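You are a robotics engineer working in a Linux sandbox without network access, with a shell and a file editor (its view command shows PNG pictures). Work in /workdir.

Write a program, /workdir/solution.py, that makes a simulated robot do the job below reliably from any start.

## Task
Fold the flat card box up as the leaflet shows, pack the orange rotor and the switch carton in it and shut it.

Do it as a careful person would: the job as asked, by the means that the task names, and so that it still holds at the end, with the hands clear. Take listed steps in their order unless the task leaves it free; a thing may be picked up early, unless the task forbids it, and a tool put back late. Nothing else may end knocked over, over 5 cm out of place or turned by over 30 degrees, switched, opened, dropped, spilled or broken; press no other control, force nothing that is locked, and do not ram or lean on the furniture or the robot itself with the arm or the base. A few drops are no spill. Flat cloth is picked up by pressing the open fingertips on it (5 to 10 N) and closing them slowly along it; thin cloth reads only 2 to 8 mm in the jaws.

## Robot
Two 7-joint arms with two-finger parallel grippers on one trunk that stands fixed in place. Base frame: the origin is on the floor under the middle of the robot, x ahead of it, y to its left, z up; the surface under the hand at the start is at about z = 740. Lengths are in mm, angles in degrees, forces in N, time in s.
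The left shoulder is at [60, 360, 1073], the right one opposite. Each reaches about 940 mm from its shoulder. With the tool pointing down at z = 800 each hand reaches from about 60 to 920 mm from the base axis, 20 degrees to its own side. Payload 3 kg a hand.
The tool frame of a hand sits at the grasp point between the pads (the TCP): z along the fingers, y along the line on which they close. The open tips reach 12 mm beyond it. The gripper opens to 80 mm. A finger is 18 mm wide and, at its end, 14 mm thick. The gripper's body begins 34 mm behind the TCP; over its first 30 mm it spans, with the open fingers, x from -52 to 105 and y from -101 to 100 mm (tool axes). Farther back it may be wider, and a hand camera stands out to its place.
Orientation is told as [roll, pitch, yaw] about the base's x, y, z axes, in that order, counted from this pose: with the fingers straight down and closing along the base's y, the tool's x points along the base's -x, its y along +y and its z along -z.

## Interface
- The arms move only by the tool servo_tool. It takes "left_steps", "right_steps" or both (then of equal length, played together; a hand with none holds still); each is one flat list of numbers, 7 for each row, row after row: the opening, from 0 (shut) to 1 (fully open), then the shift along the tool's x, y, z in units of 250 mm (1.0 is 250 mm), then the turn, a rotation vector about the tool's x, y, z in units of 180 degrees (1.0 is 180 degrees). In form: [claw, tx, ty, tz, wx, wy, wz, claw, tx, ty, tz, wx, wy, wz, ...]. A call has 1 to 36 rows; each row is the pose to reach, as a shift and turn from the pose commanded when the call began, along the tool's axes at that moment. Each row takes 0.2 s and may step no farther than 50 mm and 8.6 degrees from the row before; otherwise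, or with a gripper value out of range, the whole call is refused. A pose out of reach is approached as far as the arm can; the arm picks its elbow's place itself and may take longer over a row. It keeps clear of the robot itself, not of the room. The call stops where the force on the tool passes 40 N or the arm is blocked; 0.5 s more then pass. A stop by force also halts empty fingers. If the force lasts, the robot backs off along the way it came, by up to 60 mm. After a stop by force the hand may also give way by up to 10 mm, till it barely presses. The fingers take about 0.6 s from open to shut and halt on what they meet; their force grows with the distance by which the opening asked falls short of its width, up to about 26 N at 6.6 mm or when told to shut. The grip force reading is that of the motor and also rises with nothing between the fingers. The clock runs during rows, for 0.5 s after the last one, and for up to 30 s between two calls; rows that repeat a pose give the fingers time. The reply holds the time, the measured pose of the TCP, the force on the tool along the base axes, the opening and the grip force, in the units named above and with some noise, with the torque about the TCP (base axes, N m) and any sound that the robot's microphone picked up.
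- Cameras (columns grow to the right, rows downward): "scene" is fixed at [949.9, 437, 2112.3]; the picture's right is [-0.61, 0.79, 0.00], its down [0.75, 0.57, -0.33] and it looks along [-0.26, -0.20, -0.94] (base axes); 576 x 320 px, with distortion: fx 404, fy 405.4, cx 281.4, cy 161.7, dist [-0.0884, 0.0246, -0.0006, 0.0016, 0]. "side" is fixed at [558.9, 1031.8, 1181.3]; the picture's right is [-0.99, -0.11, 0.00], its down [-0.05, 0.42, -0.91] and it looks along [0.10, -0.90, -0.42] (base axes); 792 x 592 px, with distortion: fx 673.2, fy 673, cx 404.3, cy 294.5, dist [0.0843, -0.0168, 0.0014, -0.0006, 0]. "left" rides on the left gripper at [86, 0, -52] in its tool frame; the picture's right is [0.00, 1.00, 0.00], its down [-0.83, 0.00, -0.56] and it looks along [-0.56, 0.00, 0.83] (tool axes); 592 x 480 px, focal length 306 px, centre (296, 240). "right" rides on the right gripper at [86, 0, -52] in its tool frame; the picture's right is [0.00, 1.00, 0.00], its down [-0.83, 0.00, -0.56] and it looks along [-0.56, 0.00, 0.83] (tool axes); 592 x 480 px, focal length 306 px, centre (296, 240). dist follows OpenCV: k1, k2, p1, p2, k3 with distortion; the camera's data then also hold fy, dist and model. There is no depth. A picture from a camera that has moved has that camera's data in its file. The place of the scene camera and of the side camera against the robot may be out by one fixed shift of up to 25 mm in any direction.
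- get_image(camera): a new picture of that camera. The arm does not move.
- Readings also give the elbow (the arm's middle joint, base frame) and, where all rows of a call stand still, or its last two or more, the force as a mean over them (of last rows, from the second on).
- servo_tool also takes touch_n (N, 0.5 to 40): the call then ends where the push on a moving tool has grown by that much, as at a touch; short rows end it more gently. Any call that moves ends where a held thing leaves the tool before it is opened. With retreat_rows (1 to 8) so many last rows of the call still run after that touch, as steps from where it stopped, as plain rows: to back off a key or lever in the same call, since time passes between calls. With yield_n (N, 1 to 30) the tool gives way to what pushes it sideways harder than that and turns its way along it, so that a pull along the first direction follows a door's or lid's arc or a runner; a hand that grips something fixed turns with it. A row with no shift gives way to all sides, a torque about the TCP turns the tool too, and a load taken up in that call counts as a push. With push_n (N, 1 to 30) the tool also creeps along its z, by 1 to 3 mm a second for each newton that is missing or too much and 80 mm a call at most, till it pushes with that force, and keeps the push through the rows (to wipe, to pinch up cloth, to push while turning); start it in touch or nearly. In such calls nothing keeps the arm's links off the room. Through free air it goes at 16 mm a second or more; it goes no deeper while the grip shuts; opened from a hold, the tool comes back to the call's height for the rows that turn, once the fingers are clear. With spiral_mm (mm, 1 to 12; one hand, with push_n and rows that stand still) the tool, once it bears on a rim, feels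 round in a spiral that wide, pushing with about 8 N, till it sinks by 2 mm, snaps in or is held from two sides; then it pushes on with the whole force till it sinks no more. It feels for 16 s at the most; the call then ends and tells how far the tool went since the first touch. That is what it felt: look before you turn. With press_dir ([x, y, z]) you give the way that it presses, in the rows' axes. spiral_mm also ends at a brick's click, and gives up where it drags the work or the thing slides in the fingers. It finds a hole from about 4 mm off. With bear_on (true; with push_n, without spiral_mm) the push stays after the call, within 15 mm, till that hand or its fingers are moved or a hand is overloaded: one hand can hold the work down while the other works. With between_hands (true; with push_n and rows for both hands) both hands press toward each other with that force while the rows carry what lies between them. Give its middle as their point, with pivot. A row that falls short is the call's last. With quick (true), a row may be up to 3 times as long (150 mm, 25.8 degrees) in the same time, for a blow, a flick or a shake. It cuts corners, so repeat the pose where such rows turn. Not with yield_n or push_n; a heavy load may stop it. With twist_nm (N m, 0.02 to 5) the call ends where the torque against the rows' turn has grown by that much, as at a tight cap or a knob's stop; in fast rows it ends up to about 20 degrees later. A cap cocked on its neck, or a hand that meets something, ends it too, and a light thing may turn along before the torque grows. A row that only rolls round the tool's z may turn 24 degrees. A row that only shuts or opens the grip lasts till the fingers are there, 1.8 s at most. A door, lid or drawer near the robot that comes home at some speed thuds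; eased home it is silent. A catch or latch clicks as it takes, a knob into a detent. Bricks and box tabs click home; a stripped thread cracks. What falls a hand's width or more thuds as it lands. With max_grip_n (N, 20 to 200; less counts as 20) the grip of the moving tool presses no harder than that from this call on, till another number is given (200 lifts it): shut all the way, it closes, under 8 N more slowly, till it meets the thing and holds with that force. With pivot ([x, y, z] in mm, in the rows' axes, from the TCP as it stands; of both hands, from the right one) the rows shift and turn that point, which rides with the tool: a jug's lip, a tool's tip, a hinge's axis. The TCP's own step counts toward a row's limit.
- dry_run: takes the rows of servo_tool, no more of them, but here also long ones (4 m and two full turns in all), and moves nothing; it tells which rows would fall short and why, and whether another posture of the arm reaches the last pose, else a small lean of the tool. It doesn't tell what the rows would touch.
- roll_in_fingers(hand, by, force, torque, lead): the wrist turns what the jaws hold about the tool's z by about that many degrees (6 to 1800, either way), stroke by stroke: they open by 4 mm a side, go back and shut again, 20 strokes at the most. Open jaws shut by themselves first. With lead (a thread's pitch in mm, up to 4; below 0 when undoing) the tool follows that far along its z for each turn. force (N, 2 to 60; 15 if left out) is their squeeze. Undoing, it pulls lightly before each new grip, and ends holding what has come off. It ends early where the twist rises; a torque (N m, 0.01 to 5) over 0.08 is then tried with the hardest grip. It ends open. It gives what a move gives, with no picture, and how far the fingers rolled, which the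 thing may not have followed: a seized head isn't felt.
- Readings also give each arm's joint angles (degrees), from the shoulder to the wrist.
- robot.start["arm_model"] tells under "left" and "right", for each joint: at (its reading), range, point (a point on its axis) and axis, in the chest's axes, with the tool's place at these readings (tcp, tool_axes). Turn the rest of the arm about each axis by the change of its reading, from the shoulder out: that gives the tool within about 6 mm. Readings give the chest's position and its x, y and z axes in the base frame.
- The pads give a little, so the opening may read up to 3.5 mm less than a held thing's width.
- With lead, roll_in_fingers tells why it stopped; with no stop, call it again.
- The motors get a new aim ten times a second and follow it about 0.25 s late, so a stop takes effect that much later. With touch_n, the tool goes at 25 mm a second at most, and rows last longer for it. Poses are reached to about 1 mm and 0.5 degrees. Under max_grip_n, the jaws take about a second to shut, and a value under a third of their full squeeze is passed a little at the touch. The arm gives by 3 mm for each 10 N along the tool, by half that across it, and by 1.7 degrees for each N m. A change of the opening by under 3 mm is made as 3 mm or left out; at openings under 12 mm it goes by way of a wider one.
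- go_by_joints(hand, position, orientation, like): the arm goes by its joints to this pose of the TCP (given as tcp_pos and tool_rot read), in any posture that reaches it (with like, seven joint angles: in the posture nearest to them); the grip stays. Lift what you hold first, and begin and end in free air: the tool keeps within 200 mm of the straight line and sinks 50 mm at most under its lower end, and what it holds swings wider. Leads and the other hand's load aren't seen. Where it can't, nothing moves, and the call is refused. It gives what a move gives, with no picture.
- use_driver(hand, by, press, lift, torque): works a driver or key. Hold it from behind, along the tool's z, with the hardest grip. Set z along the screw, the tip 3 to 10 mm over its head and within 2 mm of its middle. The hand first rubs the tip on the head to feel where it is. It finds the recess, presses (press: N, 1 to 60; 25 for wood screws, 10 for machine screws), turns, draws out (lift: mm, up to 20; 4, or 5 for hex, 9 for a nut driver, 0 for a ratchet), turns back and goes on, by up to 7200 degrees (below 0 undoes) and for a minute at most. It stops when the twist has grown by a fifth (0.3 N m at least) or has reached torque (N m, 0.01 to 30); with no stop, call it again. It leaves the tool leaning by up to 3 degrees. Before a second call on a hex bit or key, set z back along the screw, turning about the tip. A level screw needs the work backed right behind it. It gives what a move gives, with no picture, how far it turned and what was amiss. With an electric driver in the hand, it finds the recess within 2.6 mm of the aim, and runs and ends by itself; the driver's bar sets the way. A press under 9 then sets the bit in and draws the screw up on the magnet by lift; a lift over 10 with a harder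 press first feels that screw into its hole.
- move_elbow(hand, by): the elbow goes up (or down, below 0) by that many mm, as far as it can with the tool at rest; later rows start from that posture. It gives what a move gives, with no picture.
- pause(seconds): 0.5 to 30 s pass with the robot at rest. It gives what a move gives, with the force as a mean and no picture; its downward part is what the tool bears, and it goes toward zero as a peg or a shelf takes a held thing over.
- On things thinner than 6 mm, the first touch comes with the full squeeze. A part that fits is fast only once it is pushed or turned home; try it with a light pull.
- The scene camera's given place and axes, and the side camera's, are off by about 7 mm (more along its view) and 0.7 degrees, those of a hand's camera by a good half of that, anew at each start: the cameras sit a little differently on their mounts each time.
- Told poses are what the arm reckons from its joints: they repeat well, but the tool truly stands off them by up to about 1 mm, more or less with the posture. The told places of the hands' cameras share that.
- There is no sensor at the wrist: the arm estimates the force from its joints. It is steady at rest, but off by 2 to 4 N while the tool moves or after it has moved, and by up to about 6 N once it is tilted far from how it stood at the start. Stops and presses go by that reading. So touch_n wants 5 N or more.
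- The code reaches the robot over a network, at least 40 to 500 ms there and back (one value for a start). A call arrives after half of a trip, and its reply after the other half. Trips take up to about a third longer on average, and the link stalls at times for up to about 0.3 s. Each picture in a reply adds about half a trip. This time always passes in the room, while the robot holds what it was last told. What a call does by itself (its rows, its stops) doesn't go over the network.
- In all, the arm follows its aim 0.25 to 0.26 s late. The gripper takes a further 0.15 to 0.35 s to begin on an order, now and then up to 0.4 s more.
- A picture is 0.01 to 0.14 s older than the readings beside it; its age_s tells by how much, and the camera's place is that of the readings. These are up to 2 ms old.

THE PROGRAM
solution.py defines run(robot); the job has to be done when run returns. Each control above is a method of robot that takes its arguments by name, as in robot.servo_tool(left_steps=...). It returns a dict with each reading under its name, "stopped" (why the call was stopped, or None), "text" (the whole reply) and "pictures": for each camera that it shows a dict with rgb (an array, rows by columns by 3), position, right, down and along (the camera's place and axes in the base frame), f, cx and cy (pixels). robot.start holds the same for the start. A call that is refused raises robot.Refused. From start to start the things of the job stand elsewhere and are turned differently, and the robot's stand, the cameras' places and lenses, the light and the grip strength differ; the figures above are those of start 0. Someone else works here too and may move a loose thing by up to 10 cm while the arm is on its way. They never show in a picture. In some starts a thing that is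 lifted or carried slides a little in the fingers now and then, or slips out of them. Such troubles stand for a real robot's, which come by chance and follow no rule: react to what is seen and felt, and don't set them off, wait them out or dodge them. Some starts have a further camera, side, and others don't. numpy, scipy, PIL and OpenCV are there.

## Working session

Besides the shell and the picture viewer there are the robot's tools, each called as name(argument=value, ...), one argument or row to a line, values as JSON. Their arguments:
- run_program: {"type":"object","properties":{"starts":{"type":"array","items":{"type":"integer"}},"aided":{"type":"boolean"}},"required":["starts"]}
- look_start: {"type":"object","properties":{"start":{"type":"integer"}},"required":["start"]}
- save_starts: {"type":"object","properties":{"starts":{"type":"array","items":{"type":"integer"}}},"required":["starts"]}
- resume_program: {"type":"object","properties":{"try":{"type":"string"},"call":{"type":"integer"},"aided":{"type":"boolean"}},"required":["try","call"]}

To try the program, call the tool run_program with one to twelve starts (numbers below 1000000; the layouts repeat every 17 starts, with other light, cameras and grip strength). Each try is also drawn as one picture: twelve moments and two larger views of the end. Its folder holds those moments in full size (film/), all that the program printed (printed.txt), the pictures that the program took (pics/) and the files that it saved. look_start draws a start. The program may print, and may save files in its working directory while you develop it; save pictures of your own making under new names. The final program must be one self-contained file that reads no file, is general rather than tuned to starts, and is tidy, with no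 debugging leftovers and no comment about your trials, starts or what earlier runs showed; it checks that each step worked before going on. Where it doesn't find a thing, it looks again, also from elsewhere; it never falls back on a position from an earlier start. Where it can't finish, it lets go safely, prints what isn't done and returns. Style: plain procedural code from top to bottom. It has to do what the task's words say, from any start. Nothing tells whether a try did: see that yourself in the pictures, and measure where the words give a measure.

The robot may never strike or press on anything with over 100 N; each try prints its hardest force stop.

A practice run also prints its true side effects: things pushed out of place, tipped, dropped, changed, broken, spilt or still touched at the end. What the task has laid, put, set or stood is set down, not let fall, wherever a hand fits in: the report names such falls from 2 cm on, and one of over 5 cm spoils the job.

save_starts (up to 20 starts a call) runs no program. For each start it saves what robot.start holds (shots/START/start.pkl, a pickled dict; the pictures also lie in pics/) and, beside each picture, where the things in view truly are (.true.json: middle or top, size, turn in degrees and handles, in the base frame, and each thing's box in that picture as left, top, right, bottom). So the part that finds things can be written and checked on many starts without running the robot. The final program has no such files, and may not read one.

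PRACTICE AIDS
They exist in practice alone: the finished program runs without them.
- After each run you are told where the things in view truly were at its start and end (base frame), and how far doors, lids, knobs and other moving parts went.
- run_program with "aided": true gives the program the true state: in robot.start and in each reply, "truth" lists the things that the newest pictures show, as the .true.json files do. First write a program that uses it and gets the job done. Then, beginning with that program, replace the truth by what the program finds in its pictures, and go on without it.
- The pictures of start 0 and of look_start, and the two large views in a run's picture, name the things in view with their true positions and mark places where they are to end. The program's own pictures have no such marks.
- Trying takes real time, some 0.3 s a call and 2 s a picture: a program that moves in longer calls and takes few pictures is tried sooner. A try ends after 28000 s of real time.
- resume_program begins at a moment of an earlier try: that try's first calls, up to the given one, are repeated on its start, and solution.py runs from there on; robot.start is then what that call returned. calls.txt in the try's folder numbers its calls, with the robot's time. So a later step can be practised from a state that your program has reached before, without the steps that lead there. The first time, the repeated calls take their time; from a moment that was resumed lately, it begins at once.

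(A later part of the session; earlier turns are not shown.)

```bash
cd /workdir; sed -n 1,420p src/c_steps.py
```

```text
# ---------------------------------------------------------------- steps

def attempt(what, done, action, chains=(), loose=(), tries=3):
    """Do a step, and do it again until the cameras show that it has worked; see fit_box for chains and loose."""
    for _ in range(tries):
        if done():
            return
        try:
            action()
        except Trouble as trouble:
            print('%s: %s' % (what, trouble))
            log('TROUBLE', what, str(trouble)[:90]); st('trouble')  #dev
            let_go()
        look(chains, loose)
        stage(what)  #dev
    if not done():
        raise GiveUp(what)


def let_go():
    """Take the load off both hands and free what they pinch."""
    go(**{hand: (measured(hand)[0] + 3 * Z, measured(hand)[1], min(80, opening(hand) + 14)) for hand in HANDS}, hold=4)


def hold_down(hand, u, v, lean=20, width=80):
    """Pin the card to the table with both fingertips."""
    move(hand, pose([u, v, 40], across(hand, lean), HEEL, width))
    press(hand, [u, v, 3], across(hand, lean), HEEL, 21)
    st('hold')  #dev


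def drag_blank(x, y):
    """Slide the blank under the fingertips to this place and square it to the robot, with both hands if both reach it."""
    spots = {'left': ([0, 240], 40), 'right': ([-45, -170], 24)}
    if stretch(pose([-45, -170, 3], across('right', 10))) > 690:
        spots = {'left': ([0, 30], 80)}
        x += 120 * max(0, cos_sin(S['box'][2])[1])
    go(**{'right': place([x, min(y, S['box'][1]) - 200, TABLE + 200], across('right')),
          **{hand: pose([*spot, 70], across(hand, 10), HEEL, width) for hand, (spot, width) in spots.items()}})
    for hand, (spot, _) in spots.items():
        press(hand, [*spot, 3], across(hand, 10), HEEL, 11)
    st('drag0')  #dev
    tips = {hand: S['aim'][hand][0] + S['aim'][hand][1] @ HEEL for hand in spots}
    set_box(x, y, 0)
    ends = {}
    for hand, (spot, _) in spots.items():
        way = [*spot, 0] - in_box(tips[hand]) * [1, 1, 0]
        height = tips[hand][2] - TABLE + 0.6 * way[0] / max(np.linalg.norm(way), 3)
        ends[hand] = pose([*spot, height] + np.clip(0.12 * way, -15, 15), across(hand, 10), HEEL)
    go(**ends, step=7, hold=2)
    st('drag1')  #dev
    go(**{hand: raised(hand, 28) for hand in spots}, step=5)


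def blank_lies_at(x, y, slack=1):
    return np.all(np.abs(S['box'] - [x, y, 0]) < slack * np.array([8, 12, 2.5]))


def keep_in_place():
    """Clear the way again, and bring the blank back if it has been pushed well away from where both hands reach it."""
    clear_items(30)
    attempt('bringing the blank back', lambda: blank_lies_at(*S['work'], 2.5), lambda: drag_blank(*S['work']), tries=4)


def catch_edge(hand, at, outward, grip, step=3.0):
    """Slide a fingertip along the table against a flat panel's edge until it grips it.

    at(d, z) is the waypoint with the finger d outside the edge; returns the last d and z.
    """
    move(hand, at(8, 12), step=20)
    move(hand, at(8, 4), step=4, hold=1)
    sag = S['aim'][hand][0][2] - measured(hand)[0][2]
    move(hand, at(8, sag - 2), step=0.8, hold=1)
    table = sag - 2 + measured(hand)[0][2] - S['aim'][hand][0][2]
    dig = 0.2 if outward @ U < 0 else 0.8     # a tip that slides away from the robot jams if it presses
    d, z = 5.0, float(np.clip(table, -0.7, 1.5)) + sag - dig
    move(hand, at(d, z), step=1.5, hold=1)
    tare(hand)
    st(' table %.1f sag %.1f' % (table, sag))  #dev
    for d in np.arange(2 - step, -13, -step):
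        move(hand, at(d, z), step=1.5, hold=1)
        st(' creep d%.0f z%.1f' % (d, z))  #dev
        if force(hand) @ outward > grip and d < -2:
            break
    return d, z


def side_pose(hand, u, z, width=None):
    """The left hand works the far side, the right hand the near one."""
    sign, rot = SIGN[hand], across(hand, 20)
    return pose([sign * u, sign * 20, z], rot, flank(rot, -sign * U), width)


def lift_side(hand):
    """Start a side's crease: lift its edge by friction while the other hand pins the floor."""
    sign, other = SIGN[hand], HANDS[hand == 'left']
    keep_in_place()
    go(**{other: [pose([-sign * 10, -sign * 45, z], across(other, 20), HEEL, 80) for z in (90, 40)],
          hand: [side_pose(hand, 149, z, 0) for z in (90, 25)]})
    hold_down(other, -sign * 10, -sign * 45)
    d, z = catch_edge(hand, lambda d, z: side_pose(hand, 145 + d, z), sign * U, 8)
    arc = []
    for a in (2, 4, 7, 10, 14, 18, 22, 26, 30, 35, 40, 45, 50, 55, 60, 65):
        c, s = cos_sin(a)
        arc.append(side_pose(hand, 91.5 + 53.5 * c + 1.5 * s + d * np.interp(a, [30, 70], [1, 0.6]),
                             z + 53.5 * s - np.interp(a, [30, 70], [0, 3])))
    move(hand, arc, hold=1)
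    st('a65')  #dev
    shift(hand, [sign * 35, 0, 3], step=6)


def crease_sides():
    """Push both sides over toward each other, well past upright, since they spring back."""
    def both(u, z, width=None):
        return {hand: side_pose(hand, u, z, width) for hand in HANDS}

    def arc(angles):
        points = []
        for a in angles:
            c, s = cos_sin(a)
            u, z = (53.5 * c, 53.5 * s - 10.5) if a <= 90 else (43 * c, 43 * s)
            points.append(both(91.5 + u + 1.5 * s - np.interp(a, [30, 60], [0, 2]), 1.5 + z - 1.5 * c))
        return {hand: [point[hand] for point in points] for hand in HANDS}

    keep_in_place()
    go(**both(152, 90, 0))
    go(**both(152, 17), step=25)
    go(**both(140, 17), step=4)
    go(**arc([*range(35, 121, 5), 124, 128, 132, 136]), hold=12)
    st('q136')  #dev
    go(**arc(range(130, 89, -8)))
    go(**both(125, 46), step=8)


def ear_name(end, sign):
    return side_name(sign) + end + ' ear'


def fold_ear(end, sign):
    """Swing an ear inward, then pinch it flat against its side so that it stays square."""
    hand, flat = 'right' if end == 'front' else 'left', angle(ear_name(end, sign)) < 45
    squeeze = 16 if end == 'front' and flat else 11
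    sag = 27 * cos_sin(angle(side_name(sign) + 'side'))[0]

    def at(inward, beyond, width=56, z=21):
        return pose([sign * (91.5 - inward), SIGN[hand] * (83 + beyond), z], across(hand), width=width)

    keep_in_place()
    if end == 'front':
        hold_down('left', 0, 165)
    else:
        hold_down('right', 0, -165, lean=8)
    if flat:
        move(hand, at(-sag, 46, 80, 90))
        move(hand, [at(-sag, 46, 80), at(4, 46)], step=20, hold=1)
        move(hand, [at(35 + 46 * cos_sin(a)[1], 46 * cos_sin(a)[0]) for a in range(-20, 101, 10)], hold=1)
        st('swung')  #dev
        move(hand, [at(77, 66), at(7, 66)], step=20)
    else:
        move(hand, at(7, 66, z=90))
        move(hand, at(7, 66), step=25)
    move(hand, [at(7, 30), at(12, 10), at(10, -10), at(4, -22)], step=8, hold=1)
    move(hand, at(12, -28, 40), hold=2)
    move(hand, at(squeeze / 2 - 1.5, -30, squeeze), hold=4)
    st('pinch')  #dev
    move(hand, at(10, -28, 46), hold=3)
    move(hand, [at(10, -10, 46), at(10, 30, 46)], step=10)


def hold_sides_upright():
    """Press the back ears down and draw them together: that squares the sides and pins the box."""
    def at(z, width):
        return pose([0, 85, z], across('left', 17), width=width)

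    move('left', at(100, 80))
    move('left', at(70, 80), step=20, hold=2)
    tare('left')
    z = 55.0
    move('left', at(z, 80), step=2, hold=1)
    for width in (74, 68, 62, 56, 52):
        z += np.clip((force('left')[2] - 14) / 3.4, -3, 2)
        move('left', at(z, width), step=1.5, hold=3)
    bear('left', 22)
    st('ears held')  #dev


def behind(v, z, lean=0, width=0):
    """The right hand's leading finger pushes toward the lid with its back at this point."""
    return pose([0, v, z], along(lean), (0, width / 2 + (14 if width else 12), 12), width)


def astride(z, width, v=-88, lean=0):
    """The right hand stands over the front wall, its outer finger's pad on the wall's face."""
    return pose([0, v, z], along(lean), (0, -width / 2, 12), width)


def strip_edge(wall, top, inner):
    """Where (v, z) the free edge of the front strip is at these angles of its three creases."""
    c, s = cos_sin(np.cumsum([wall, top, inner]))
    lengths = [53.1, 6.9, 51.5]
    return np.array([-86.5 - c @ lengths - 1.5 * s[2], 1.5 + s @ lengths - 1.5 * c[2]])


def curl_front():
    """Turn the front strip's edge up by friction, until it stays far enough off the table to get under it."""
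    def at(a, push):
        c, s = cos_sin(a / 2)
        return behind(*strip_edge(0, a - min(a / 2, 14), min(a / 2, 14)) + (push * c, z - push * s), -2)

    keep_in_place()
    go(left=pose([0, 190, 110], across('left', 20), HEEL, 80), right=behind(-206, 110))
    hold_down('left', 0, 190)
    d, z = catch_edge('right', lambda d, z: behind(-198 - d, z, -2), -V, 7, step=2)
    move('right', [at(a, -d) for a in (2, 4, 7, 10, 14, 18, 22, 26, 30, 35, 40, 45, 50, 55)], hold=1)
    st('c55')  #dev
    move('right', [at(a, -d * (a - 20) / 30) for a in range(50, 19, -6)])
    move('right', behind(-210, 20), hold=1)
    st('rest')  #dev


def lift_front(wall, top):
    """Get under the edge of the front strip, which rests at these angles, and push the strip upright."""
    def at(a, push):
        load = min(a - wall, 8 + 0.43 * a)
        lean = np.interp(a, [22, 46], [18, 8])
        v, z = strip_edge(a, top + 0.6 * load, 0.53 * load)
        return behind(v + push + 12 * np.tan(np.radians(lean)), max(z - 12, 9), lean)

    move('right', at(wall, -14), step=15)
    bear('left', 9)
    move('right', at(wall, 2), step=4, hold=1)
    st('l0')  #dev
    move('right', [at(a, 3) for a in np.linspace(wall + 2, 46, 15)], hold=1)
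    st('l46')  #dev


def roll_front_over():
    """Open the jaws behind the upright strip and roll its inner wall over the ears."""
    def over(a, radius, lean):
        return behind(*(np.array([0, -85.5, 54.6]) + radius * ray(a) + 1.5 * ray(a + 90))[1:], lean, 42)

    move('right', [behind(-115, 92, 8, width) for width in np.repeat(range(0, 43, 7), 2)], step=8, hold=2)
    bear('left', 22)
    move('right', [behind(-100, 96, 10, 42), over(80, 43, 12)], step=8, hold=1)
    move('right', [over(65, 43, 16), over(45, 43, 22), over(25, 45, 26)], step=5, hold=1)
    st('psi25')  #dev


def gather_front():
    """Bring a front wall that was rolled over before, and has sprung back, between the jaws."""
    move('right', astride(100, 80, -145, 30))
    move('right', astride(30, 80, -140, 30), step=15)
    move('right', [astride(1.5 + 45 * cos_sin(a)[1], 80, -88 - 45 * cos_sin(a)[0], 30) for a in range(40, 91, 10)], step=8, hold=1)
    move('right', [astride(46, width, -89, 26) for width in np.repeat(range(77, 41, -7), 2)], hold=1)
    st('gathered')  #dev


def lock_tabs():
    """Slide down astride the double wall and close it under the palm until its tabs click home."""
    bear('left', 18)
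    move('right', [astride(46, 42, -89, 20), astride(43, 42, -88, 14), astride(37, 42, -87.5, 8)], step=3, hold=1)
    for z, width, lean in ((30, 38, 4), (24, 30, 0), (15, 27, 0)):
        move('right', astride(z, width, -87, lean), step=3, hold=2)
        st('B z%d w%d' % (z, width))  #dev
    shift('left', [0, 0, 30], step=4)
    shift('left', [0, 60, 30])
    for z, width in ((14, 22), (14, 17), (13, 13), (8, 13)):
        move('right', astride(z, width, -87), step=3, hold=3)
        st('B z%d w%d' % (z, width))  #dev
    for width in (7.5, 6, 8.5, 5):
        for z, jaws in ((15, 13), (15, width), (0, width), (1, 13), (-1, 13)):
            if S['clicks'] < 2:
                move('right', pose([0, -81, z], DOWN, width=jaws), step=2, hold=4)
                st('z%d w%.1f' % (z, jaws))  #dev
    if S['clicks'] >= 2:
        set_jaws('right', 16, hold=4)
        move('right', pose([0, -81, 15], DOWN), step=3, hold=1)
        move('right', pose([0, -81, 0], DOWN), step=2, hold=3)
        st('palm 0')  #dev
    move('right', pose([0, -81, 16], DOWN), step=4)
    set_jaws('right', 70, hold=4)


def front_bend():
    return sum(map(angle, FRONT))


def fold_front():
    attempt('turning up the front strip', lambda: front_bend() > 9, curl_front, [FRONT])
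    keep_in_place()
    S['clicks'] = 0
    go(left=pose([0, 85, 110], across('left', 17), width=80), right=behind(-202, 130))
    hold_sides_upright()
    if front_bend() < 100:
        wall = np.clip(angle('front wall'), 0, 40)
        lift_front(wall, max(front_bend() - wall, 15))
        roll_front_over()
    else:
        gather_front()
    lock_tabs()


def front_is_locked():
    """The double wall stands square, and its tabs were heard to click home."""
    return abs(angle('front wall') - 90) < 8 and abs(angle('wall top') + angle('inner wall') - 180) < 25 and S['clicks'] > 0


def fold_over(rot, tip, crease, outward, top, rest):
    """Fold a 45 mm panel of the lid from its rest angle to top, with the left hand's shut fingers."""
    def at(out, z):
        return pose(np.asarray(crease) + out * outward + z * Z, rot, tip, 0)

    def by_edge(a, push, z):
        c, s = cos_sin(a)
        return at(45 * c + 1.5 * s + push, z + 45 * s)

    def by_face(a):
        c, s = cos_sin(a)
        radius = np.interp(a, [60, 100], [38, 36])
        if a <= 90:
            return at(45 * c + 1.5 * s - np.interp(a, [30, 70, 90], [4, 2, 0]), max(1, 45 * s - 45 + radius))
        return at(radius * c + 1.5 * s, 1.5 + radius * s - 1.5 * c)

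    move('left', at(49, 62))
    if rest < 8:
        d, z = catch_edge('left', lambda d, z: at(45 + d, z), outward, 7)
        move('left', [by_edge(a, d, z) for a in (2, 4, 7, 10, 14, 18, 22, 26, 30)], hold=1)
        st('a30')  #dev
        move('left', [by_edge(24, d / 2, z), by_edge(18, 0, z), by_edge(12, 6, z)], hold=1)
        rest = 9
    low = max(1.0, 45 * cos_sin(rest)[1] - 7)
    move('left', [at(50, low + 4), at(49, low)], step=20)
    move('left', by_face(rest), step=3, hold=1)
    move('left', [by_face(a) for a in [*np.arange(rest + 3, min(top, 90), 5), *np.arange(top, 90, -8)[::-1], top]], hold=3)
    st('top')  #dev
    if top > 90:
        move('left', [by_face(a) for a in np.linspace(top - 10, 80, 6)])
    shift('left', 30 * outward, step=8)
    move('left', [raised('left', 75), pose([0, 350, 130], rot)])


def lid_hold_lean():
    """The least lean with which the right hand reaches the lid over the tray, or None."""
    leans = [lean for lean in range(18, 25, 2) if stretch(pose([0, 162, 3], across('right', lean), HEEL)) < 699]
    return leans[0] if leans else None


def tray_is_in_reach():
    """The right hand reaches the lid, and the near wing overhangs the table's edge."""
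    wing = S['origin'] + S['axes'] @ (262 * V)
    return lid_hold_lean() and abs(S['box'][2]) < 6 and -22 < wing[0] - S['work'][0] < 12


def slide_tray():
    """Pull the tray by its front wall to where both hands reach the lid."""
    x, y = S['work']
    reachable = SHOULDER['right'][1] + np.sqrt(770 ** 2 - (x - SHOULDER['right'][0]) ** 2) - 102
    go(left=pose([0, 230, 190], across('left')), right=pose([0, -83, 120], DOWN, width=36))
    move('right', pose([0, -83, 24], DOWN), step=20)
    set_jaws('right', 0, hold=5)
    set_box(x, min(y, reachable), 0)
    move('right', pose([0, -83, 24], DOWN), step=8, hold=2)
    set_jaws('right', 30)


def hold_lid(rot):
    attempt('sliding the tray within reach', tray_is_in_reach, slide_tray)
    lean = lid_hold_lean()
    go(left=pose([0, 340, 130], rot, width=0), right=pose([0, 162, 130], across('right', lean), HEEL, 50))
    hold_down('right', 0, 162, lean, 50)


def fold_wing(sign):
    rot = across('left', 20)
    hold_lid(rot)
    fold_over(rot, flank(rot, -sign * U), [sign * 87, 270, 0], sign * U, 172, angle(side_name(sign) + 'wing'))


def fold_flap():
    """The flap is creased only a little past square: its spring is what keeps the lid shut."""
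    rest = angle('flap')
    hold_lid(across('left', 10))
    if rest < 25:
        move('left', pose([0, 370, 110], across('left')))
        fold_over(DOWN, (0, -12, 12), [0, 302.4, 0], V, 70, rest)
        move('left', pose([0, 370, 110], across('left', 10)))
        rest = 34
    fold_over(across('left', 10), TOE, [0, 302.4, 0], V, 108, rest)


def on_lid(wall, lid, distance, outside=1.5):
    """Point on the lid's outer face, this far from its crease, at these two hinge angles."""
    return np.array([0, 86.5, 1.5]) + 53 * ray(wall) + distance * ray(wall + lid) + outside * ray(wall + lid - 90)


def hold_front():
    """Pin the tray by the top of its front wall, leaning clear of the lid."""
    move('right', pose([0, -84, 100], across('right', 45), HEEL, 0))
    press('right', [0, -84, 56], across('right', 45), HEEL, 20)
    st('anchor')  #dev


def raise_back_wall():
    """Pinch the flap and swing the lid up by it, so that the back wall's crease holds it off the table."""
    def at(wall, lid, flap, radius=24, width=0, aside=0):
        a = wall + lid + flap
        return pose(on_lid(wall, lid, 162.9, 0) + radius * ray(a) + aside * ray(a - 90), along(a - 90), width=width)

    move('left', pose([0, 330, 170], across('left'), width=36))
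    hold_front()
    move('left', at(0, 0, 70, 110, 36, 4))
    move('left', at(0, 0, 70, 24, 36, 4), step=15)
    move('left', at(0, 0, 70), hold=4)
    st('pinch')  #dev
    move('left', [at(a, min(a / 2, 4), np.interp(a, [0, 40, 78], [70, 45, 36])) for a in [*range(3, 31, 3), *range(33, 79, 5)]], hold=2)
    st('lifted')  #dev
    move('left', [at(a, 0, np.interp(a, [30, 70], [50, 40])) for a in range(70, 29, -8)], hold=1)
    move('left', at(30, 0, 50, width=36), hold=3)
    move('left', at(30, 0, 50, 80, 36), step=15)
```

```bash
cd /workdir; sed -n 420,500p src/c_steps.py; cat src/d_items.py
```

```text
    move('left', at(30, 0, 50, 80, 36), step=15)
    st('free')  #dev


def shut_lid():
    """Swing the lid over with the left hand, bend the flap in with the right, and press the lid home."""
    def under(wall, lid, distance, lean=48, width=0):
        return pose(on_lid(wall, lid, distance), along(-lean), (0, -width / 2 - (14 if width else 12), 12), width)

    def astride_corner(a, gap=0):
        lean = 188 - a
        distance = (80 * cos_sin(lean)[0] - 1.5 - gap + 1.5 * cos_sin(a)[1]) / -cos_sin(a)[0]
        return pose(on_lid(90, a - 90, distance), along(-lean), (0, -40, 12), 80)

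    def on_flap(a, flap, radius, off=0):
        off += 1.5 + 9 * abs(cos_sin(a + flap - 215)[1])
        return pose(on_lid(90, a - 90, 162.9, 0) + radius * ray(a + flap) + off * ray(a + flap - 90), across('right', 35), width=0)

    rest = angle('back wall') - 4
    move('left', pose([0, 350, 210], across('left'), width=0))
    hold_front()
    move('left', pose([0, 370, 200], along(-30)))
    move('left', [under(rest, 0, 215), under(rest, 0, 154)], step=15)
    st('under')  #dev
    swing = ((26, 0, 153), (34, 1, 152), (42, 2, 151), (50, 5, 148), (65, 10, 140), (80, 15, 125), (88, 20, 105), (90, 28, 90))
    move('left', [under(*point) for point in swing if point[0] > rest + 2], step=8, hold=1)
    st('up')  #dev
    move('left', [under(90, 28, 90, 48, width) for width in range(10, 81, 10)], step=8, hold=1)
    move('left', [under(90, 38, 86, 48, 80), under(90, 44, 86, 45, 80)], step=8, hold=1)
    shift('right', [0, 0, 18], step=3, hold=2)
    shift('right', [0, -70, 10], step=15)
    move('left', [astride_corner(a, 2) for a in (140, 145, 150, 155)], step=4, hold=1)
    st('clamp')  #dev
    move('right', [pose([0, -150, 150], across('right', 35)), on_flap(155, 50, 33, 15)], step=20)
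    move('right', [on_flap(155, flap, 33) for flap in range(55, 116, 10)], step=3, hold=1)
    st('f105')  #dev
    tare('left')
    for a, flap, radius in ((159, 116, 33), (163, 115, 31), (166, 113, 25), (168, 109, 20)):
        go(left=astride_corner(a), right=on_flap(a, flap, radius), step=2, hold=1)
        st('g%d' % a)  #dev
    shift('right', [0, -15, 4], step=3)
    shift('right', [0, -80, 20])
    for a in (172, 176, 180):
        move('left', astride_corner(a), step=2, hold=1)
        st('g%d' % a)  #dev
        if force('left')[2] > 15:
            raise Trouble('the lid does not go down')
    shift('left', [0, 8, 15], step=2, hold=2)


def lid_is_shut():
    return abs(angle('back wall') - 90) < 8 and abs(angle('back wall') + angle('lid') - 180) < 5


def fold_tray():
    for hand in HANDS:
        name = side_name(SIGN[hand]) + 'side'
        attempt('lifting the ' + name, lambda: angle(name) > 18, lambda: lift_side(hand), [[name]])
    attempt('creasing the sides', lambda: min(map(angle, SIDES)) > 65, crease_sides, [[name] for name in SIDES])
    for end, sign in itertools.product(('front', 'back'), (1, -1)):
        name = ear_name(end, sign)
        attempt('folding the ' + name, lambda: angle(name) > 83, lambda: fold_ear(end, sign), [[name]], SIDES)
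    attempt('folding and locking the front wall', front_is_locked, fold_front, [FRONT], SIDES + EARS)
    S['model'][[HINGE[name] for name in SIDES + EARS + FRONT]] = 89.5


def fold_lid():
    for sign in (1, -1):
        name = side_name(sign) + 'wing'
        attempt('folding the ' + name, lambda: angle(name) > 83, lambda: fold_wing(sign), [[name]])
    if angle('back wall') < 16:  #dev
        attempt('folding the flap', lambda: angle('flap') > 44, fold_flap, [['flap']])  #undent
    attempt('raising the back wall', lambda: angle('back wall') > 16, raise_back_wall, [['back wall']], ['lid', 'flap'])

# ---------------------------------------------------------------- the rotor and the carton

# For each item: the turn after which it looks the same, the jaws' opening and the tips' height to grip it,
# its spot in the box, and places on its top (how far from its middle, how high) to slide it by.
ITEMS = {'rotor': {'period': 90, 'open': 62, 'height': 11.5, 'spot': (34, 28), 'tops': ((0, 19), (10, 19), (32, 7))},
         'carton': {'period': 180, 'open': 70, 'height': 5.0, 'spot': (-42, -18), 'tops': ((0, 18), (10, 18), (17, 18))}}


def leaning(point, yaw, most):
    """Tool axes at this yaw, leaning outward as little as it takes to reach a point; None if it takes more than most."""
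    outward = (np.asarray(point) - SHOULDER['right']) * [1, 1, 0]
    for lean in range(0, most + 1, 2):
        rot = turn(np.cross(outward, Z) / np.linalg.norm(outward), lean) @ turn(Z, yaw) @ DOWN
        if stretch(place(point, rot)) < 706:
            return rot
    return None


def grip_place(name):
    """Where the fingertips go to grip an item, and the tool's axes there; None if it lies too far away."""
    x, y, yaw = S['items'][name]
    period = ITEMS[name]['period']
    rot = leaning([x, y, TABLE + 5], (yaw + period / 2 - 15) % period - period / 2 + 15, 6)
    return None if rot is None else (np.array([x, y, TABLE + ITEMS[name]['height'] + 15 * abs(rot[2, 1])]), rot)


def toward_shoulder(point):
    way = np.append(SHOULDER['right'][:2] - point[:2], 0)
    return way / np.linalg.norm(way)


def draw_place(name):
    """Where the fingertips can bear on a far item, and the tool's axes there; None if even that is too far."""
    way = toward_shoulder(S['items'][name])
    for nearer, height in ITEMS[name]['tops']:
        top = np.array([*S['items'][name][:2], TABLE + height]) + nearer * way
        rot = leaning(top, np.degrees(np.arctan2(-way[1], -way[0])), 23 + height // 2)     # the camera stays off the table
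        if rot is not None:
            return top, rot
    return None


def hover_over(name, aim, width):
    """Bring the right hand over the place on an item that aim gives, and find that place again from there."""
    before = None
    for _ in range(5):
        if aim(name) is None:
            raise Trouble('the %s lies too far away' % name)
        point, rot = aim(name)
        if before is not None and np.linalg.norm(point - before) < 15:
            return point, rot
        move('right', place([*point[:2], TABLE + 75], rot, width=width), hold=2)
        find_item(name)
        before = point
    raise Trouble('the %s does not lie still' % name)


def slide_item(top, rot, by):
    """Bear on an item's top with the shut fingertips and slide it by this much."""
    move('right', place(top + 12 * Z, rot, HEEL), step=15, hold=1)
    move('right', place(top - 2.5 * Z, rot, HEEL), step=2, hold=1)
    st('on top')  #dev
    move('right', place(top - 2.5 * Z + by, rot, HEEL), step=6, hold=1)
    st('drawn')  #dev
    shift('right', [0, 0, 20], step=6)
    shift('right', [0, 0, 40], hold=1)


def draw_nearer(name):
    """Draw an item that is too far away to be gripped toward the robot."""
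    top, rot = hover_over(name, draw_place, 0)
    slide_item(top, rot, 55 * toward_shoulder(top))
    find_item(name)


def pick(name):
    """Take an item off the table with the right hand; returns the height of the tips and the tool's axes."""
    attempt('drawing the %s nearer' % name, lambda: grip_place(name), lambda: draw_nearer(name), tries=6)
    move('left', pose([0, 330, 230], across('left')))
    point, rot = hover_over(name, grip_place, ITEMS[name]['open'])
    move('right', place([*point[:2], TABLE + 35], rot))
    move('right', place(point, rot), step=5, hold=1, touch_n=10)
    st('down %s' % name)  #dev
    set_jaws('right', 0, hold=8, max_grip_n=20)
    st('grip ff %.0f' % S['reply']['right_finger_force'])  #dev
    check_held(name)
    return point[2] - TABLE, rot


def check_held(name):
    """If the fingers have closed on nothing, see where the item is now."""
    if opening('right') < 12:
        move('right', raised('right', 150), step=25)
        set_jaws('right', 80, max_grip_n=200)
        find_item(name)
        raise Trouble('the %s is not in the fingers' % name)


def set_down(waypoint):
    """Lower a held item to this waypoint, or until it bears on something, and let it go."""
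    try:
        move('right', waypoint, step=3, hold=2, touch_n=8)
    except Trouble as touch:
        print('setting down: %s' % touch)
        log('TOUCH', touch)  #dev
    st('set')  #dev
    set_jaws('right', min(opening('right') + 7, 80), hold=4, max_grip_n=200)
    st('released')  #dev
    shift('right', [0, 0, 30], step=8)


def carry(name, path):
    """Take a held item along waypoints and set it down at the last; where the way is blocked, put it back."""
    position, rot, width = S['aim']['right']
    try:
        shift('right', [0, 0, 10], step=4)
        for waypoint in path[:-1]:
            move('right', waypoint, step=20)
            st('carry')  #dev
            check_held(name)
    except Trouble:
        if opening('right') < 75:
            move('right', [raised('right', 95), (position + 78 * Z, rot, width)], step=20)
            set_down((position, rot, width))
        raise
    set_down(path[-1])


def park(name, spot):
    """Carry an item, just clear of the table, to a place out of the folding's way."""
    height, rot = pick(name)
    carry(name, [place([*spot, TABLE + height + lift], rot) for lift in (10, 0)])
    shift('right', [0, 0, 35], hold=1)
    find_item(name)


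def is_in_box(name):
    return np.abs(in_box([*S['items'][name][:2], TABLE])[:2]).max() < 90


def excess(name):
    """How far (u, v) an item reaches beyond the part of the floor that the wings and the flap leave free."""
    outline = np.array([in_box(point)[:2] for point in np.vstack(item_faces(name, S['items'][name]))])
    return np.maximum(outline.max(0) - (85, 88), 0) + np.minimum(outline.min(0) + (85, 72), 0)


def is_packed(name):
    if not is_in_box(name):
        return False
    move('right', pose([0, 0, 150], across('right'), width=80), hold=1)
    find_item(name)
    log('inside %s %.0f %.0f %.0f' % (name, *in_box([*S['items'][name][:2], 0])[:2], S['items'][name][2]), excess(name))  #dev
    return not excess(name).any()


def carry_in(name):
    """Set an item down on the floor of the box."""
    height, _ = pick(name)
    u, v = ITEMS[name]['spot']
    heights = (height + 72, height + 28, max(9.5, height + 3))      # any lower, and the gripper's body rests on the walls
    carry(name, [raised('right', height + 84)] + [pose([u, v, z], across('right')) for z in heights])
    S['items'][name] = np.append((S['origin'] + S['axes'] @ [u, v, 0])[:2], 90)


def nudge(name):
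    """Slide an item that lies in the box away from its walls."""
    top, rot = np.append(S['items'][name][:2], TABLE + 3 + ITEMS[name]['tops'][0][1]), S['axes'] @ across('right')
    move('right', place(top + 60 * Z, rot, HEEL, 0), hold=3)
    slide_item(top, rot, -S['axes'][:, :2] @ (excess(name) + 8 * np.sign(excess(name))))


def pack(name):
    attempt('packing the ' + name, lambda: is_packed(name), lambda: (nudge if is_in_box(name) else carry_in)(name), tries=5)


def clearance(spot):
    """Distance from a point of the table to where the card and the fingers go while folding."""
    u, v = spot[:2] - np.array(S['work'])
    return min(np.hypot(max(abs(u) - half, 0), max(front - v, 0)) for half, front in ((158, -162), (98, -206), (28, -245)))


def free_spot(name):
    """A place on the table nearby that is out of the way, clear of the other item and in easy reach."""
    def room(spot):
        others = [np.linalg.norm(spot - item[:2]) - 104 for key, item in S['items'].items() if key != name]
        return min(clearance(spot) - 54, 690 - stretch(place([*spot, TABLE + 5], DOWN)), table_margin(spot) - 32, *others)

    spots = [np.array([x, y], float) for x in range(380, 830, 8) for y in range(-400, 0, 8)]
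    spot = max(spots, key=lambda spot: min(room(spot), 12) - 0.02 * np.linalg.norm(spot - S['items'][name][:2]))
    if room(spot) < 0:
        raise GiveUp('finding room for the %s beside the box' % name)
    return spot


def clear_items(room):
    for name in ITEMS:
        attempt('moving the %s aside' % name, lambda: clearance(S['items'][name]) > room, lambda: park(name, free_spot(name)), tries=4)


def work_place():
    """Where both hands reach the blank, with its near side and wing overhanging the table's edge."""
    x = max(np.clip(490, S['edge'] + 92, S['edge'] + 112), 460)
    return x, np.interp(x, [460, 520], [170, 142])


def arrange():
    """Bring the blank to its place, square to the robot, with the items clear of it."""
    x, y = S['work'] = work_place()
    clear_y = max(y, max(item[1] for item in S['items'].values()) + 270)
    attempt('bringing the blank into reach', lambda: blank_lies_at(x, clear_y), lambda: drag_blank(x, clear_y), tries=6)
    calibrate()
    clear_items(50)
    attempt('bringing the blank into place', lambda: blank_lies_at(x, y), lambda: drag_blank(x, y), tries=6)


def withdraw():
    """Let go of everything and lift both hands clear, as far as that can be done."""
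    for action in (let_go, lambda: go(**{hand: raised(hand, 190) for hand in HANDS}, step=20)):
        try:
            action()
        except (Trouble, S['robot'].Refused) as trouble:
            print('withdrawing: %s' % trouble)


def run(robot):
    S.update(robot=robot, reply=robot.start, clicks=0, tare={}, items={})
    S['aim'] = {hand: (*measured(hand), 80.0) for hand in HANDS}
    adopt(np.zeros(29))
    dev_start(robot)  #dev
    try:
        if not RESUME:  #dev
            survey()  #undent
            arrange()  #undent
        if angle('inner wall') != 89.5:  #dev
            fold_tray()  #undent
        fold_lid()
        for name in ('carton', 'rotor'):
            pack(name)
        attempt('shutting the lid', lid_is_shut, shut_lid, [['back wall', 'lid', 'flap']])
        print('The box is folded, packed and shut.')
    except (GiveUp, Trouble, robot.Refused) as reason:
        print('Not done: %s, and all that follows it.' % reason)
        log('GIVEUP', reason)  #dev
        withdraw()
```

```bash
cd /workdir; cat src/b_model.py
```

```text
# ---------------------------------------------------------------- the shape of the box

def mirrored(half):
    return half + [(-u, v) for u, v in half[::-1]]


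def side_name(sign):
    return 'far ' if sign > 0 else 'near '


def list_panels():
    """Each panel's parent, the way it points from its crease, and its outline in the flat blank, begun on that crease."""
    panels = {
        'floor': (None, V, mirrored([(91.5, -86.5), (91.5, 86.5)])),
        'front wall': ('floor', -V, mirrored([(92.5, -86.5), (92.5, -139.6)])),
        'wall top': ('front wall', -V, mirrored([(89, -139.6), (89, -146.5)])),
        'inner wall': ('wall top', -V, mirrored([(89, -146.5), (86, -198), (69, -198), (67, -200.5), (35, -200.5), (33, -198)])),
        'back wall': ('floor', V, mirrored([(92.5, 86.5), (92.5, 139.5)])),
        'lid': ('back wall', V, mirrored([(88, 139.5), (88, 302.4)])),
        'flap': ('lid', V, mirrored([(82.5, 302.4), (71, 347.4)]))}
    ear = [(94, 83), (143, 83), (143, 123), (133, 143.2), (94, 143.2)]
    wing = [(87, 146), (97, 147), (107, 154.5), (117, 166.5), (125, 181.5), (132, 196), (132, 278.5), (87, 296.5)]
    for sign in (1, -1):
        side = side_name(sign) + 'side'
        panels[side] = ('floor', sign * U, [(sign * u, v) for u, v in ((91.5, -83), (145, -83), (145, 83), (91.5, 83))])
        panels[side_name(sign) + 'front ear'] = (side, -V, [(sign * u, -v) for u, v in ear])
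        panels[side_name(sign) + 'back ear'] = (side, V, [(sign * u, v) for u, v in ear])
        panels[side_name(sign) + 'wing'] = ('lid', sign * U, [(sign * u, v) for u, v in wing])
    return panels


PANELS = list_panels()
NAMES = list(PANELS)
SIDES = ['near side', 'far side']
EARS = [name for name in NAMES if name.endswith(' ear')]
FRONT = ['front wall', 'wall top', 'inner wall']
OUTLINES = [np.array([(u, v, 0) for u, v in outline], float) for _, _, outline in PANELS.values()]


def draw_blank():
    """Map of the flat blank, in mm from (-200, -250), that holds each panel's number and -1 elsewhere."""
    blank = np.full((650, 400), -1, np.int16)
    for number, outline in enumerate(OUTLINES):
        cv2.fillPoly(blank, [np.int32(np.round(outline[:, :2] + (200, 250)))], number)
    return blank


BLANK = draw_blank()


def panel_at(points):
    cells = np.clip(np.round(points[..., :2] + (200, 250)), 0, (399, 649)).astype(int)
    return BLANK[cells[..., 1], cells[..., 0]]


def list_marks():
    """Points along the panels' free edges and creases: place, direction, panel, and whether it is on a crease."""
    marks = []
    for number, outline in enumerate(OUTLINES[1:], 1):
        outward = PANELS[NAMES[number]][1]
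        for start, end in zip(outline, np.roll(outline, -1, 0)):
            length = np.linalg.norm(end - start)
            way = (end - start) / length
            for point in start + np.outer(np.arange(length % 6 / 2 + 3, length - 2, 6), way):
                creased = abs((point - outline[0]) @ outward) < 0.1
                if creased or set(panel_at(point + np.outer([-3, 3], np.cross(way, Z)))) <= {number, -1}:
                    marks.append((point, way, number, creased))
    return [np.array(column) for column in zip(*marks)]


MARKS, MARK_WAYS, MARK_PANELS, MARK_CREASES = list_marks()

# The model is one vector: the box's x, y and yaw, its creases' angles, and how each hand's camera sits on its mount.
POSE = [0, 1, 2]
HINGE = {name: number + 2 for number, name in enumerate(NAMES) if number}
MOUNT = {'left': list(range(17, 23)), 'right': list(range(23, 29))}


def angle(name):
    return S['model'][HINGE[name]]


def panel_frames(model):
    """Rotations and shifts that take each panel's middle plane from the flat blank to the base frame."""
    rots, shifts = [turn(Z, model[2])], [np.array([model[0], model[1], TABLE + 1.5])]
    for number, (parent, outward, _) in enumerate(list(PANELS.values())[1:], 1):
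        above, bend, crease = NAMES.index(parent), turn((outward[1], -outward[0], 0), model[number + 2]), OUTLINES[number][0]
        rots.append(rots[above] @ bend)
        shifts.append(shifts[above] + rots[above] @ (crease - bend @ crease))
    return np.array(rots), np.array(shifts)


def box_faces(model):
    return [outline @ rot.T + shift for outline, rot, shift in zip(OUTLINES, *panel_frames(model))]


# ---------------------------------------------------------------- pictures

def make_view(picture, hand):
    """A hand camera's picture as maps of its colours, balanced on the blue of the table."""
    def tones(blur):
        red, green, blue = cv2.split(np.log(cv2.GaussianBlur(picture['rgb'].astype(np.float32), (0, 0), blur) + 6))
        return green, red - blue, green - (red + blue) / 2

    light, warm, green = tones(1.4)
    bluish = (warm < -0.03) & (light > 3.5) & (np.abs(green) < 0.12)
    if bluish.mean() > 0.01:
        table = bluish & (warm < np.percentile(warm[bluish], 30) + 0.12)
        warm, green = warm - np.median(warm[table]) - 0.4, green - np.median(green[table])
    centre = np.array([picture['cx'], picture['cy']]) - 0.5
    rows, columns = np.indices(light.shape)
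    clear = (rows - centre[1] < 0.26 * picture['f']) | (np.abs(columns - centre[0]) < 0.31 * picture['f'])    # of the fingers
    red = warm / 2 - green
    shade = np.maximum(np.log(200) - light - red, 0)    # card looks redder in the shade
    rotor = np.clip(np.minimum(red - 0.2 * shade - 0.31, green + 0.15) / 0.05, -1, 1)
    carton = np.clip(np.minimum((green - 0.2) / 0.05, (0.2 - warm) / 0.1), -1, 1)
    carton = cv2.morphologyEx(carton, cv2.MORPH_CLOSE, np.ones((9, 9), np.uint8))
    card = np.clip(np.minimum(warm / 0.15, (green - 0.014) / 0.018), -1, 1) * (warm < 1.3) * (carton < 0)
    sharp_light, sharp_warm, _ = tones(0.8)
    return {'hand': hand, 'position': np.array(picture['position'], float), 'f': picture['f'], 'centre': centre,
            'axes': np.array([picture['right'], picture['down'], picture['along']], float), 'clear': np.float32(clear),
            'card': card * clear, 'rotor': rotor * clear, 'carton': carton * clear, 'table': np.float32((warm < -0.15) & clear),
            'tones': np.dstack([sharp_light, sharp_warm])}


def camera(view, model):
    """The camera's place and axes, corrected for how it sits on its mount."""
    mount = model[MOUNT[view['hand']]]
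    return view['position'] + mount[:3] @ view['axes'], turn(mount[3:], 1) @ view['axes']


def project(view, model, points):
    position, axes = camera(view, model)
    local = (points - position) @ axes.T
    return view['centre'] + view['f'] * local[..., :2] / np.maximum(local[..., 2:], 15)


def unproject(view, pixel, height):
    """The point at this height over the table that a pixel shows."""
    position, axes = camera(view, S['model'])
    way = np.append((pixel - view['centre']) / view['f'], 1) @ axes
    return position + way * (TABLE + height - position[2]) / way[2]


def sample(image, pixels):
    return cv2.remap(image, pixels.astype(np.float32), None, cv2.INTER_LINEAR)


def overlap(view, colour, model, faces):
    """Pixels of this colour that the faces cover, less the other pixels that they cover."""
    mask = np.zeros(view['clear'].shape, np.uint8)
    for face in faces:
        cv2.fillPoly(mask, [np.int32(project(view, model, face) * 16)], 1, shift=4)
    return cv2.mean(view[colour], mask)[0] * cv2.countNonZero(mask)


def mark_points(frames, lifts):
    rots, shifts = frames[0][MARK_PANELS], frames[1][MARK_PANELS]
    return np.einsum('nij,nj->ni', rots, MARKS + np.outer(lifts, Z)) + shifts


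def marks_in_view(view, model, frames):
    """The marks that show in a view: which, how far off the card's middle, their pixels, normals and spacing."""
    rots, shifts = frames
    eyes = np.einsum('kji,kj->ki', rots, camera(view, model)[0] - shifts)
    lifts = (1.5 * np.sign(eyes[:, 2]) * np.interp(np.abs(rots[:, 2, 2]), [0.5, 0.9], [0, 1]))[MARK_PANELS]
    points = mark_points(frames, lifts)
    sight = (points[None] - shifts[:, None]) @ rots - eyes[:, None]
    part = -eyes[:, None, 2] / np.where(sight[..., 2] == 0, 1e-9, sight[..., 2])
    crossed = panel_at(eyes[:, None] + np.clip(part, 0, 1)[..., None] * sight) == np.arange(len(NAMES))[:, None]
    hidden = (crossed & (part > 0) & (part < 0.985) & (MARK_PANELS != np.arange(len(NAMES))[:, None])).any(0)
    pixels = project(view, model, points)
    ways = project(view, model, points + np.einsum('nij,nj->ni', rots[MARK_PANELS], MARK_WAYS)) - pixels
    spacing = np.linalg.norm(ways, axis=1) + 1e-9
    inside = sample(view['clear'], pixels[None])[0] > 0.5
    inside &= np.all(np.abs(pixels - view['centre']) < view['centre'] - 8, axis=1)
    shown = inside & ~hidden & (points[:, 2] > TABLE - 5) & (~MARK_CREASES | (np.abs(model[MARK_PANELS + 2]) > 45))
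    return shown, lifts, pixels[shown], (ways[:, ::-1] * (1, -1) / spacing[:, None])[shown], 6 * spacing[shown]


def contrast(view, pixels, normals, offsets):
    """How sharply the picture changes across each mark, at these distances from it."""
    line = pixels[:, None] + normals[:, None] * offsets[:, None]
    change = 0
    for aside in (-2, 0, 2):
        moved = line + aside * normals[:, None, ::-1] * (1, -1)
        change += sample(view['tones'], moved + normals[:, None]) - sample(view['tones'], moved - normals[:, None])
    return np.linalg.norm(change, axis=2) / 3


def likeness(views, model):
    """How well the model's outline and edges agree with the views."""
    frames, faces, total = panel_frames(model), box_faces(model), 0
    for view in views:
        total += overlap(view, 'card', model, faces)
        shown, _, pixels, normals, spacing = marks_in_view(view, model, frames)
        if shown.any():
            strength = contrast(view, pixels, normals, np.array([-1.5, 0, 1.5])) @ [0.3, 0.4, 0.3]
            total += 8 * spacing @ (np.minimum(strength / 0.25, 1) - 0.4)
    return total


def climb(score, start, units, steps):
    """Raise a score by changing one number at a time, in ever smaller steps; units maps index to step size."""
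    best, top = start.copy(), score(start)
    for step in steps:
        improved = True
        while improved:
            improved = False
            for (index, unit), sign in itertools.product(units.items(), (1, -1)):
                trial = best.copy()
                trial[index] += sign * step * unit
                value = score(trial)
                if value > top + 1:
                    best, top, improved = trial, value, True
    return best


def settle(views, start, spreads, reaches):
    """Fit the model's edges to the pictures' by least squares; spreads maps index to how far it may be off."""
    model, free, stiffness = start.copy(), list(spreads), 2 / np.array(list(spreads.values()))
    for reach in reaches:
        nudged = [model + 0.1 * np.eye(len(model))[index] for index in free]
        frames, nudged_frames = panel_frames(model), [panel_frames(other) for other in nudged]
        slopes, gaps = [np.diag(stiffness)], [stiffness * (start - model)[free]]
        for view in views:
            shown, lifts, pixels, normals, _ = marks_in_view(view, model, frames)
            if not shown.any():
                continue
            offsets = np.arange(-reach, reach + 0.1, 0.5)
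            strength = contrast(view, pixels, normals, offsets)
            weights = strength ** 4 * np.exp(-(offsets / reach) ** 2) + 1e-12
            gap = weights @ offsets / weights.sum(1)
            trust = np.minimum(strength.max(1) / 0.3, 1) ** 2 / np.hypot(1, 3 * gap / reach)
            moves = [project(view, other, mark_points(moved, lifts)[shown]) - pixels for other, moved in zip(nudged, nudged_frames)]
            slopes.append(trust[:, None] * np.einsum('kni,ni->nk', moves, normals) / 0.1)
            gaps.append(trust * gap)
        model[free] += np.linalg.lstsq(np.vstack(slopes), np.concatenate(gaps), rcond=None)[0]
    return model


def box_overlap(views, model, colour='card'):
    faces = box_faces(model)
    return sum(overlap(view, colour, model, faces) for view in views)


def box_shows(views, model):
    """Whether the model's outline is in view and is mostly filled with card."""
    return box_overlap(views, model) > 0.45 * max(box_overlap(views, model, 'clear'), 12000)


def fit_outline(views, start, steps):
    return climb(lambda model: box_overlap(views, model), start, {0: 1, 1: 1, 2: 0.3}, steps)


def search_box(views, start):
    """Find the box, folded as far as it is, anywhere on the table."""
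    seeds = [np.r_[seed, start[3:]] for seed in itertools.product(range(450, 851, 80), range(-200, 441, 80), range(-180, 180, 30))]
    seeds.sort(key=lambda model: -box_overlap(views, model))
    return max((fit_outline(views, seed, (32, 16, 8, 4, 2)) for seed in seeds[:12]), key=lambda model: box_overlap(views, model))


def fit_box(views, start, chains=(), loose=()):
    """Find the box again: the creases of each chain may have turned by any angle, the loose ones by a little."""
    def score(model):
        return likeness(views, model)

    free = [HINGE[name] for name in (*itertools.chain(*chains), *loose)]
    model = start.copy()
    for _ in range(2):
        for chain in chains:
            grid = {1: range(-92, 125, 4), 2: range(0, 100, 9), 3: range(0, 100, 18)}[len(chain)]
            trials = [model] + [model.copy() for _ in range(len(grid) ** len(chain))]
            for trial, angles in zip(trials[1:], itertools.product(grid, repeat=len(chain))):
                trial[[HINGE[name] for name in chain]] = angles
            model = max(trials, key=score)
        before = model
        model = fit_outline(views, model, (32, 16, 8, 4, 2))
        model = climb(score, model, {0: 1, 1: 1, 2: 0.3, **dict.fromkeys(free, 2)}, (4, 2, 1))
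        if np.linalg.norm((model - before)[POSE] * (1, 1, 3)) < 3:
            break
    return settle(views, model, {0: 5, 1: 5, 2: 2, **dict.fromkeys(free, 3)}, (3, 3, 3, 3))


def fit_mounts(views, start):
    """Find how the cameras sit on their mounts from views of the flat blank, taken with the hands turned two ways."""
    spreads = {0: 20, 1: 20, 2: 5}
    for hand in HANDS:
        spreads.update(zip(MOUNT[hand], (3, 3, 8, 0.4, 0.4, 0.5)))
    return settle(views, fit_outline(views, start, (16, 8, 4, 2)), spreads, (14, 14, 10, 10, 7, 5, 4, 3, 3, 3, 3))


def item_faces(name, spot):
    """Flat faces that make up an item lying at (x, y, yaw); the jaws close across its yaw."""
    if name == 'carton':
        rim = np.array([(42.5, 22.5, 0), (-42.5, 22.5, 0), (-42.5, -22.5, 0), (42.5, -22.5, 0)])
        faces = [rim + 18 * Z] + [np.array([a, b, b + 18 * Z, a + 18 * Z]) for a, b in zip(rim, np.roll(rim, 1, 0))]
    else:
        c, s = cos_sin(np.arange(0, 360, 20))
        chord = 15 * s * (1 + 0.45 * c)
        blade = np.c_[32 + 17.5 * c, 6 + 0.97 * chord, 6 + 0.24 * chord]
        faces = [np.c_[14 * c, 14 * s, 0 * c + z] for z in (0, 6, 12, 19)] + [blade @ turn(Z, a).T for a in (45, 135, 225, 315)]
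    return [face @ turn(Z, spot[2]).T + (spot[0], spot[1], TABLE) for face in faces]


def spot_item(name, views):
    """The (x, y, yaw) of an item that shows whole in one of the views, or None."""
    model, found = S['model'], []
    for view in views:
        def score(spot):
            return overlap(view, name, model, item_faces(name, spot))

        _, _, stats, centres = cv2.connectedComponentsWithStats(np.uint8(view[name] > 0))
        for blob in 1 + np.argsort(-stats[1:, cv2.CC_STAT_AREA])[:3]:
            x, y, _ = unproject(view, centres[blob], 10)
            if stats[blob, cv2.CC_STAT_AREA] < 100 or not (300 < x < 1050 and abs(y) < 700):
                continue
            seed = max((np.array([x, y, yaw]) for yaw in range(0, 180, 15)), key=score)
            spot = climb(score, seed, {0: 1, 1: 1, 2: 2}, (8, 4, 2, 1, 0.5))
            faces = item_faces(name, spot)
            area = max(overlap(view, 'clear', model, faces), stats[blob, cv2.CC_STAT_AREA])
            in_view = sample(view['clear'], project(view, model, np.vstack(faces))[None]).mean()
            if score(spot) > 0.35 * area and in_view > 0.7:
                found.append((score(spot), spot))
    return max(found, key=lambda entry: entry[0])[1] if found else None


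def map_table(views):
    """Note where the table's near edge is, and how far each place on it is from an edge or an obstacle."""
    x, y = np.meshgrid(np.arange(200, 1100, 4), np.arange(-600, 700, 4), indexing='ij')
    points = np.dstack([x, y, 0 * x + TABLE])
    table = np.uint8(sum(sample(view['table'], project(view, S['model'], points)) for view in views) > 0.5)
    table = cv2.morphologyEx(table, cv2.MORPH_OPEN, np.ones((3, 3), np.uint8))
    _, parts, stats, _ = cv2.connectedComponentsWithStats(table)
    table = np.uint8((parts > 0) & (stats[parts, cv2.CC_STAT_AREA] > 1500))
    for face in box_faces(S['model']) + [face for name, spot in S['items'].items() for face in item_faces(name, spot)]:
        cv2.fillPoly(table, [np.int32((face[:, 1::-1] - (-600, 200)) / 4)], 1)
    table = cv2.morphologyEx(table, cv2.MORPH_CLOSE, np.ones((9, 9), np.uint8))
    S['edge'] = 200 + 4 * np.median(table[:, 130:240].argmax(0))
    S['margins'] = 4 * cv2.distanceTransform(table, cv2.DIST_L2, 5)


def table_margin(spot):
    return S['margins'][int(spot[0] - 200) // 4, int(spot[1] + 600) // 4]
```

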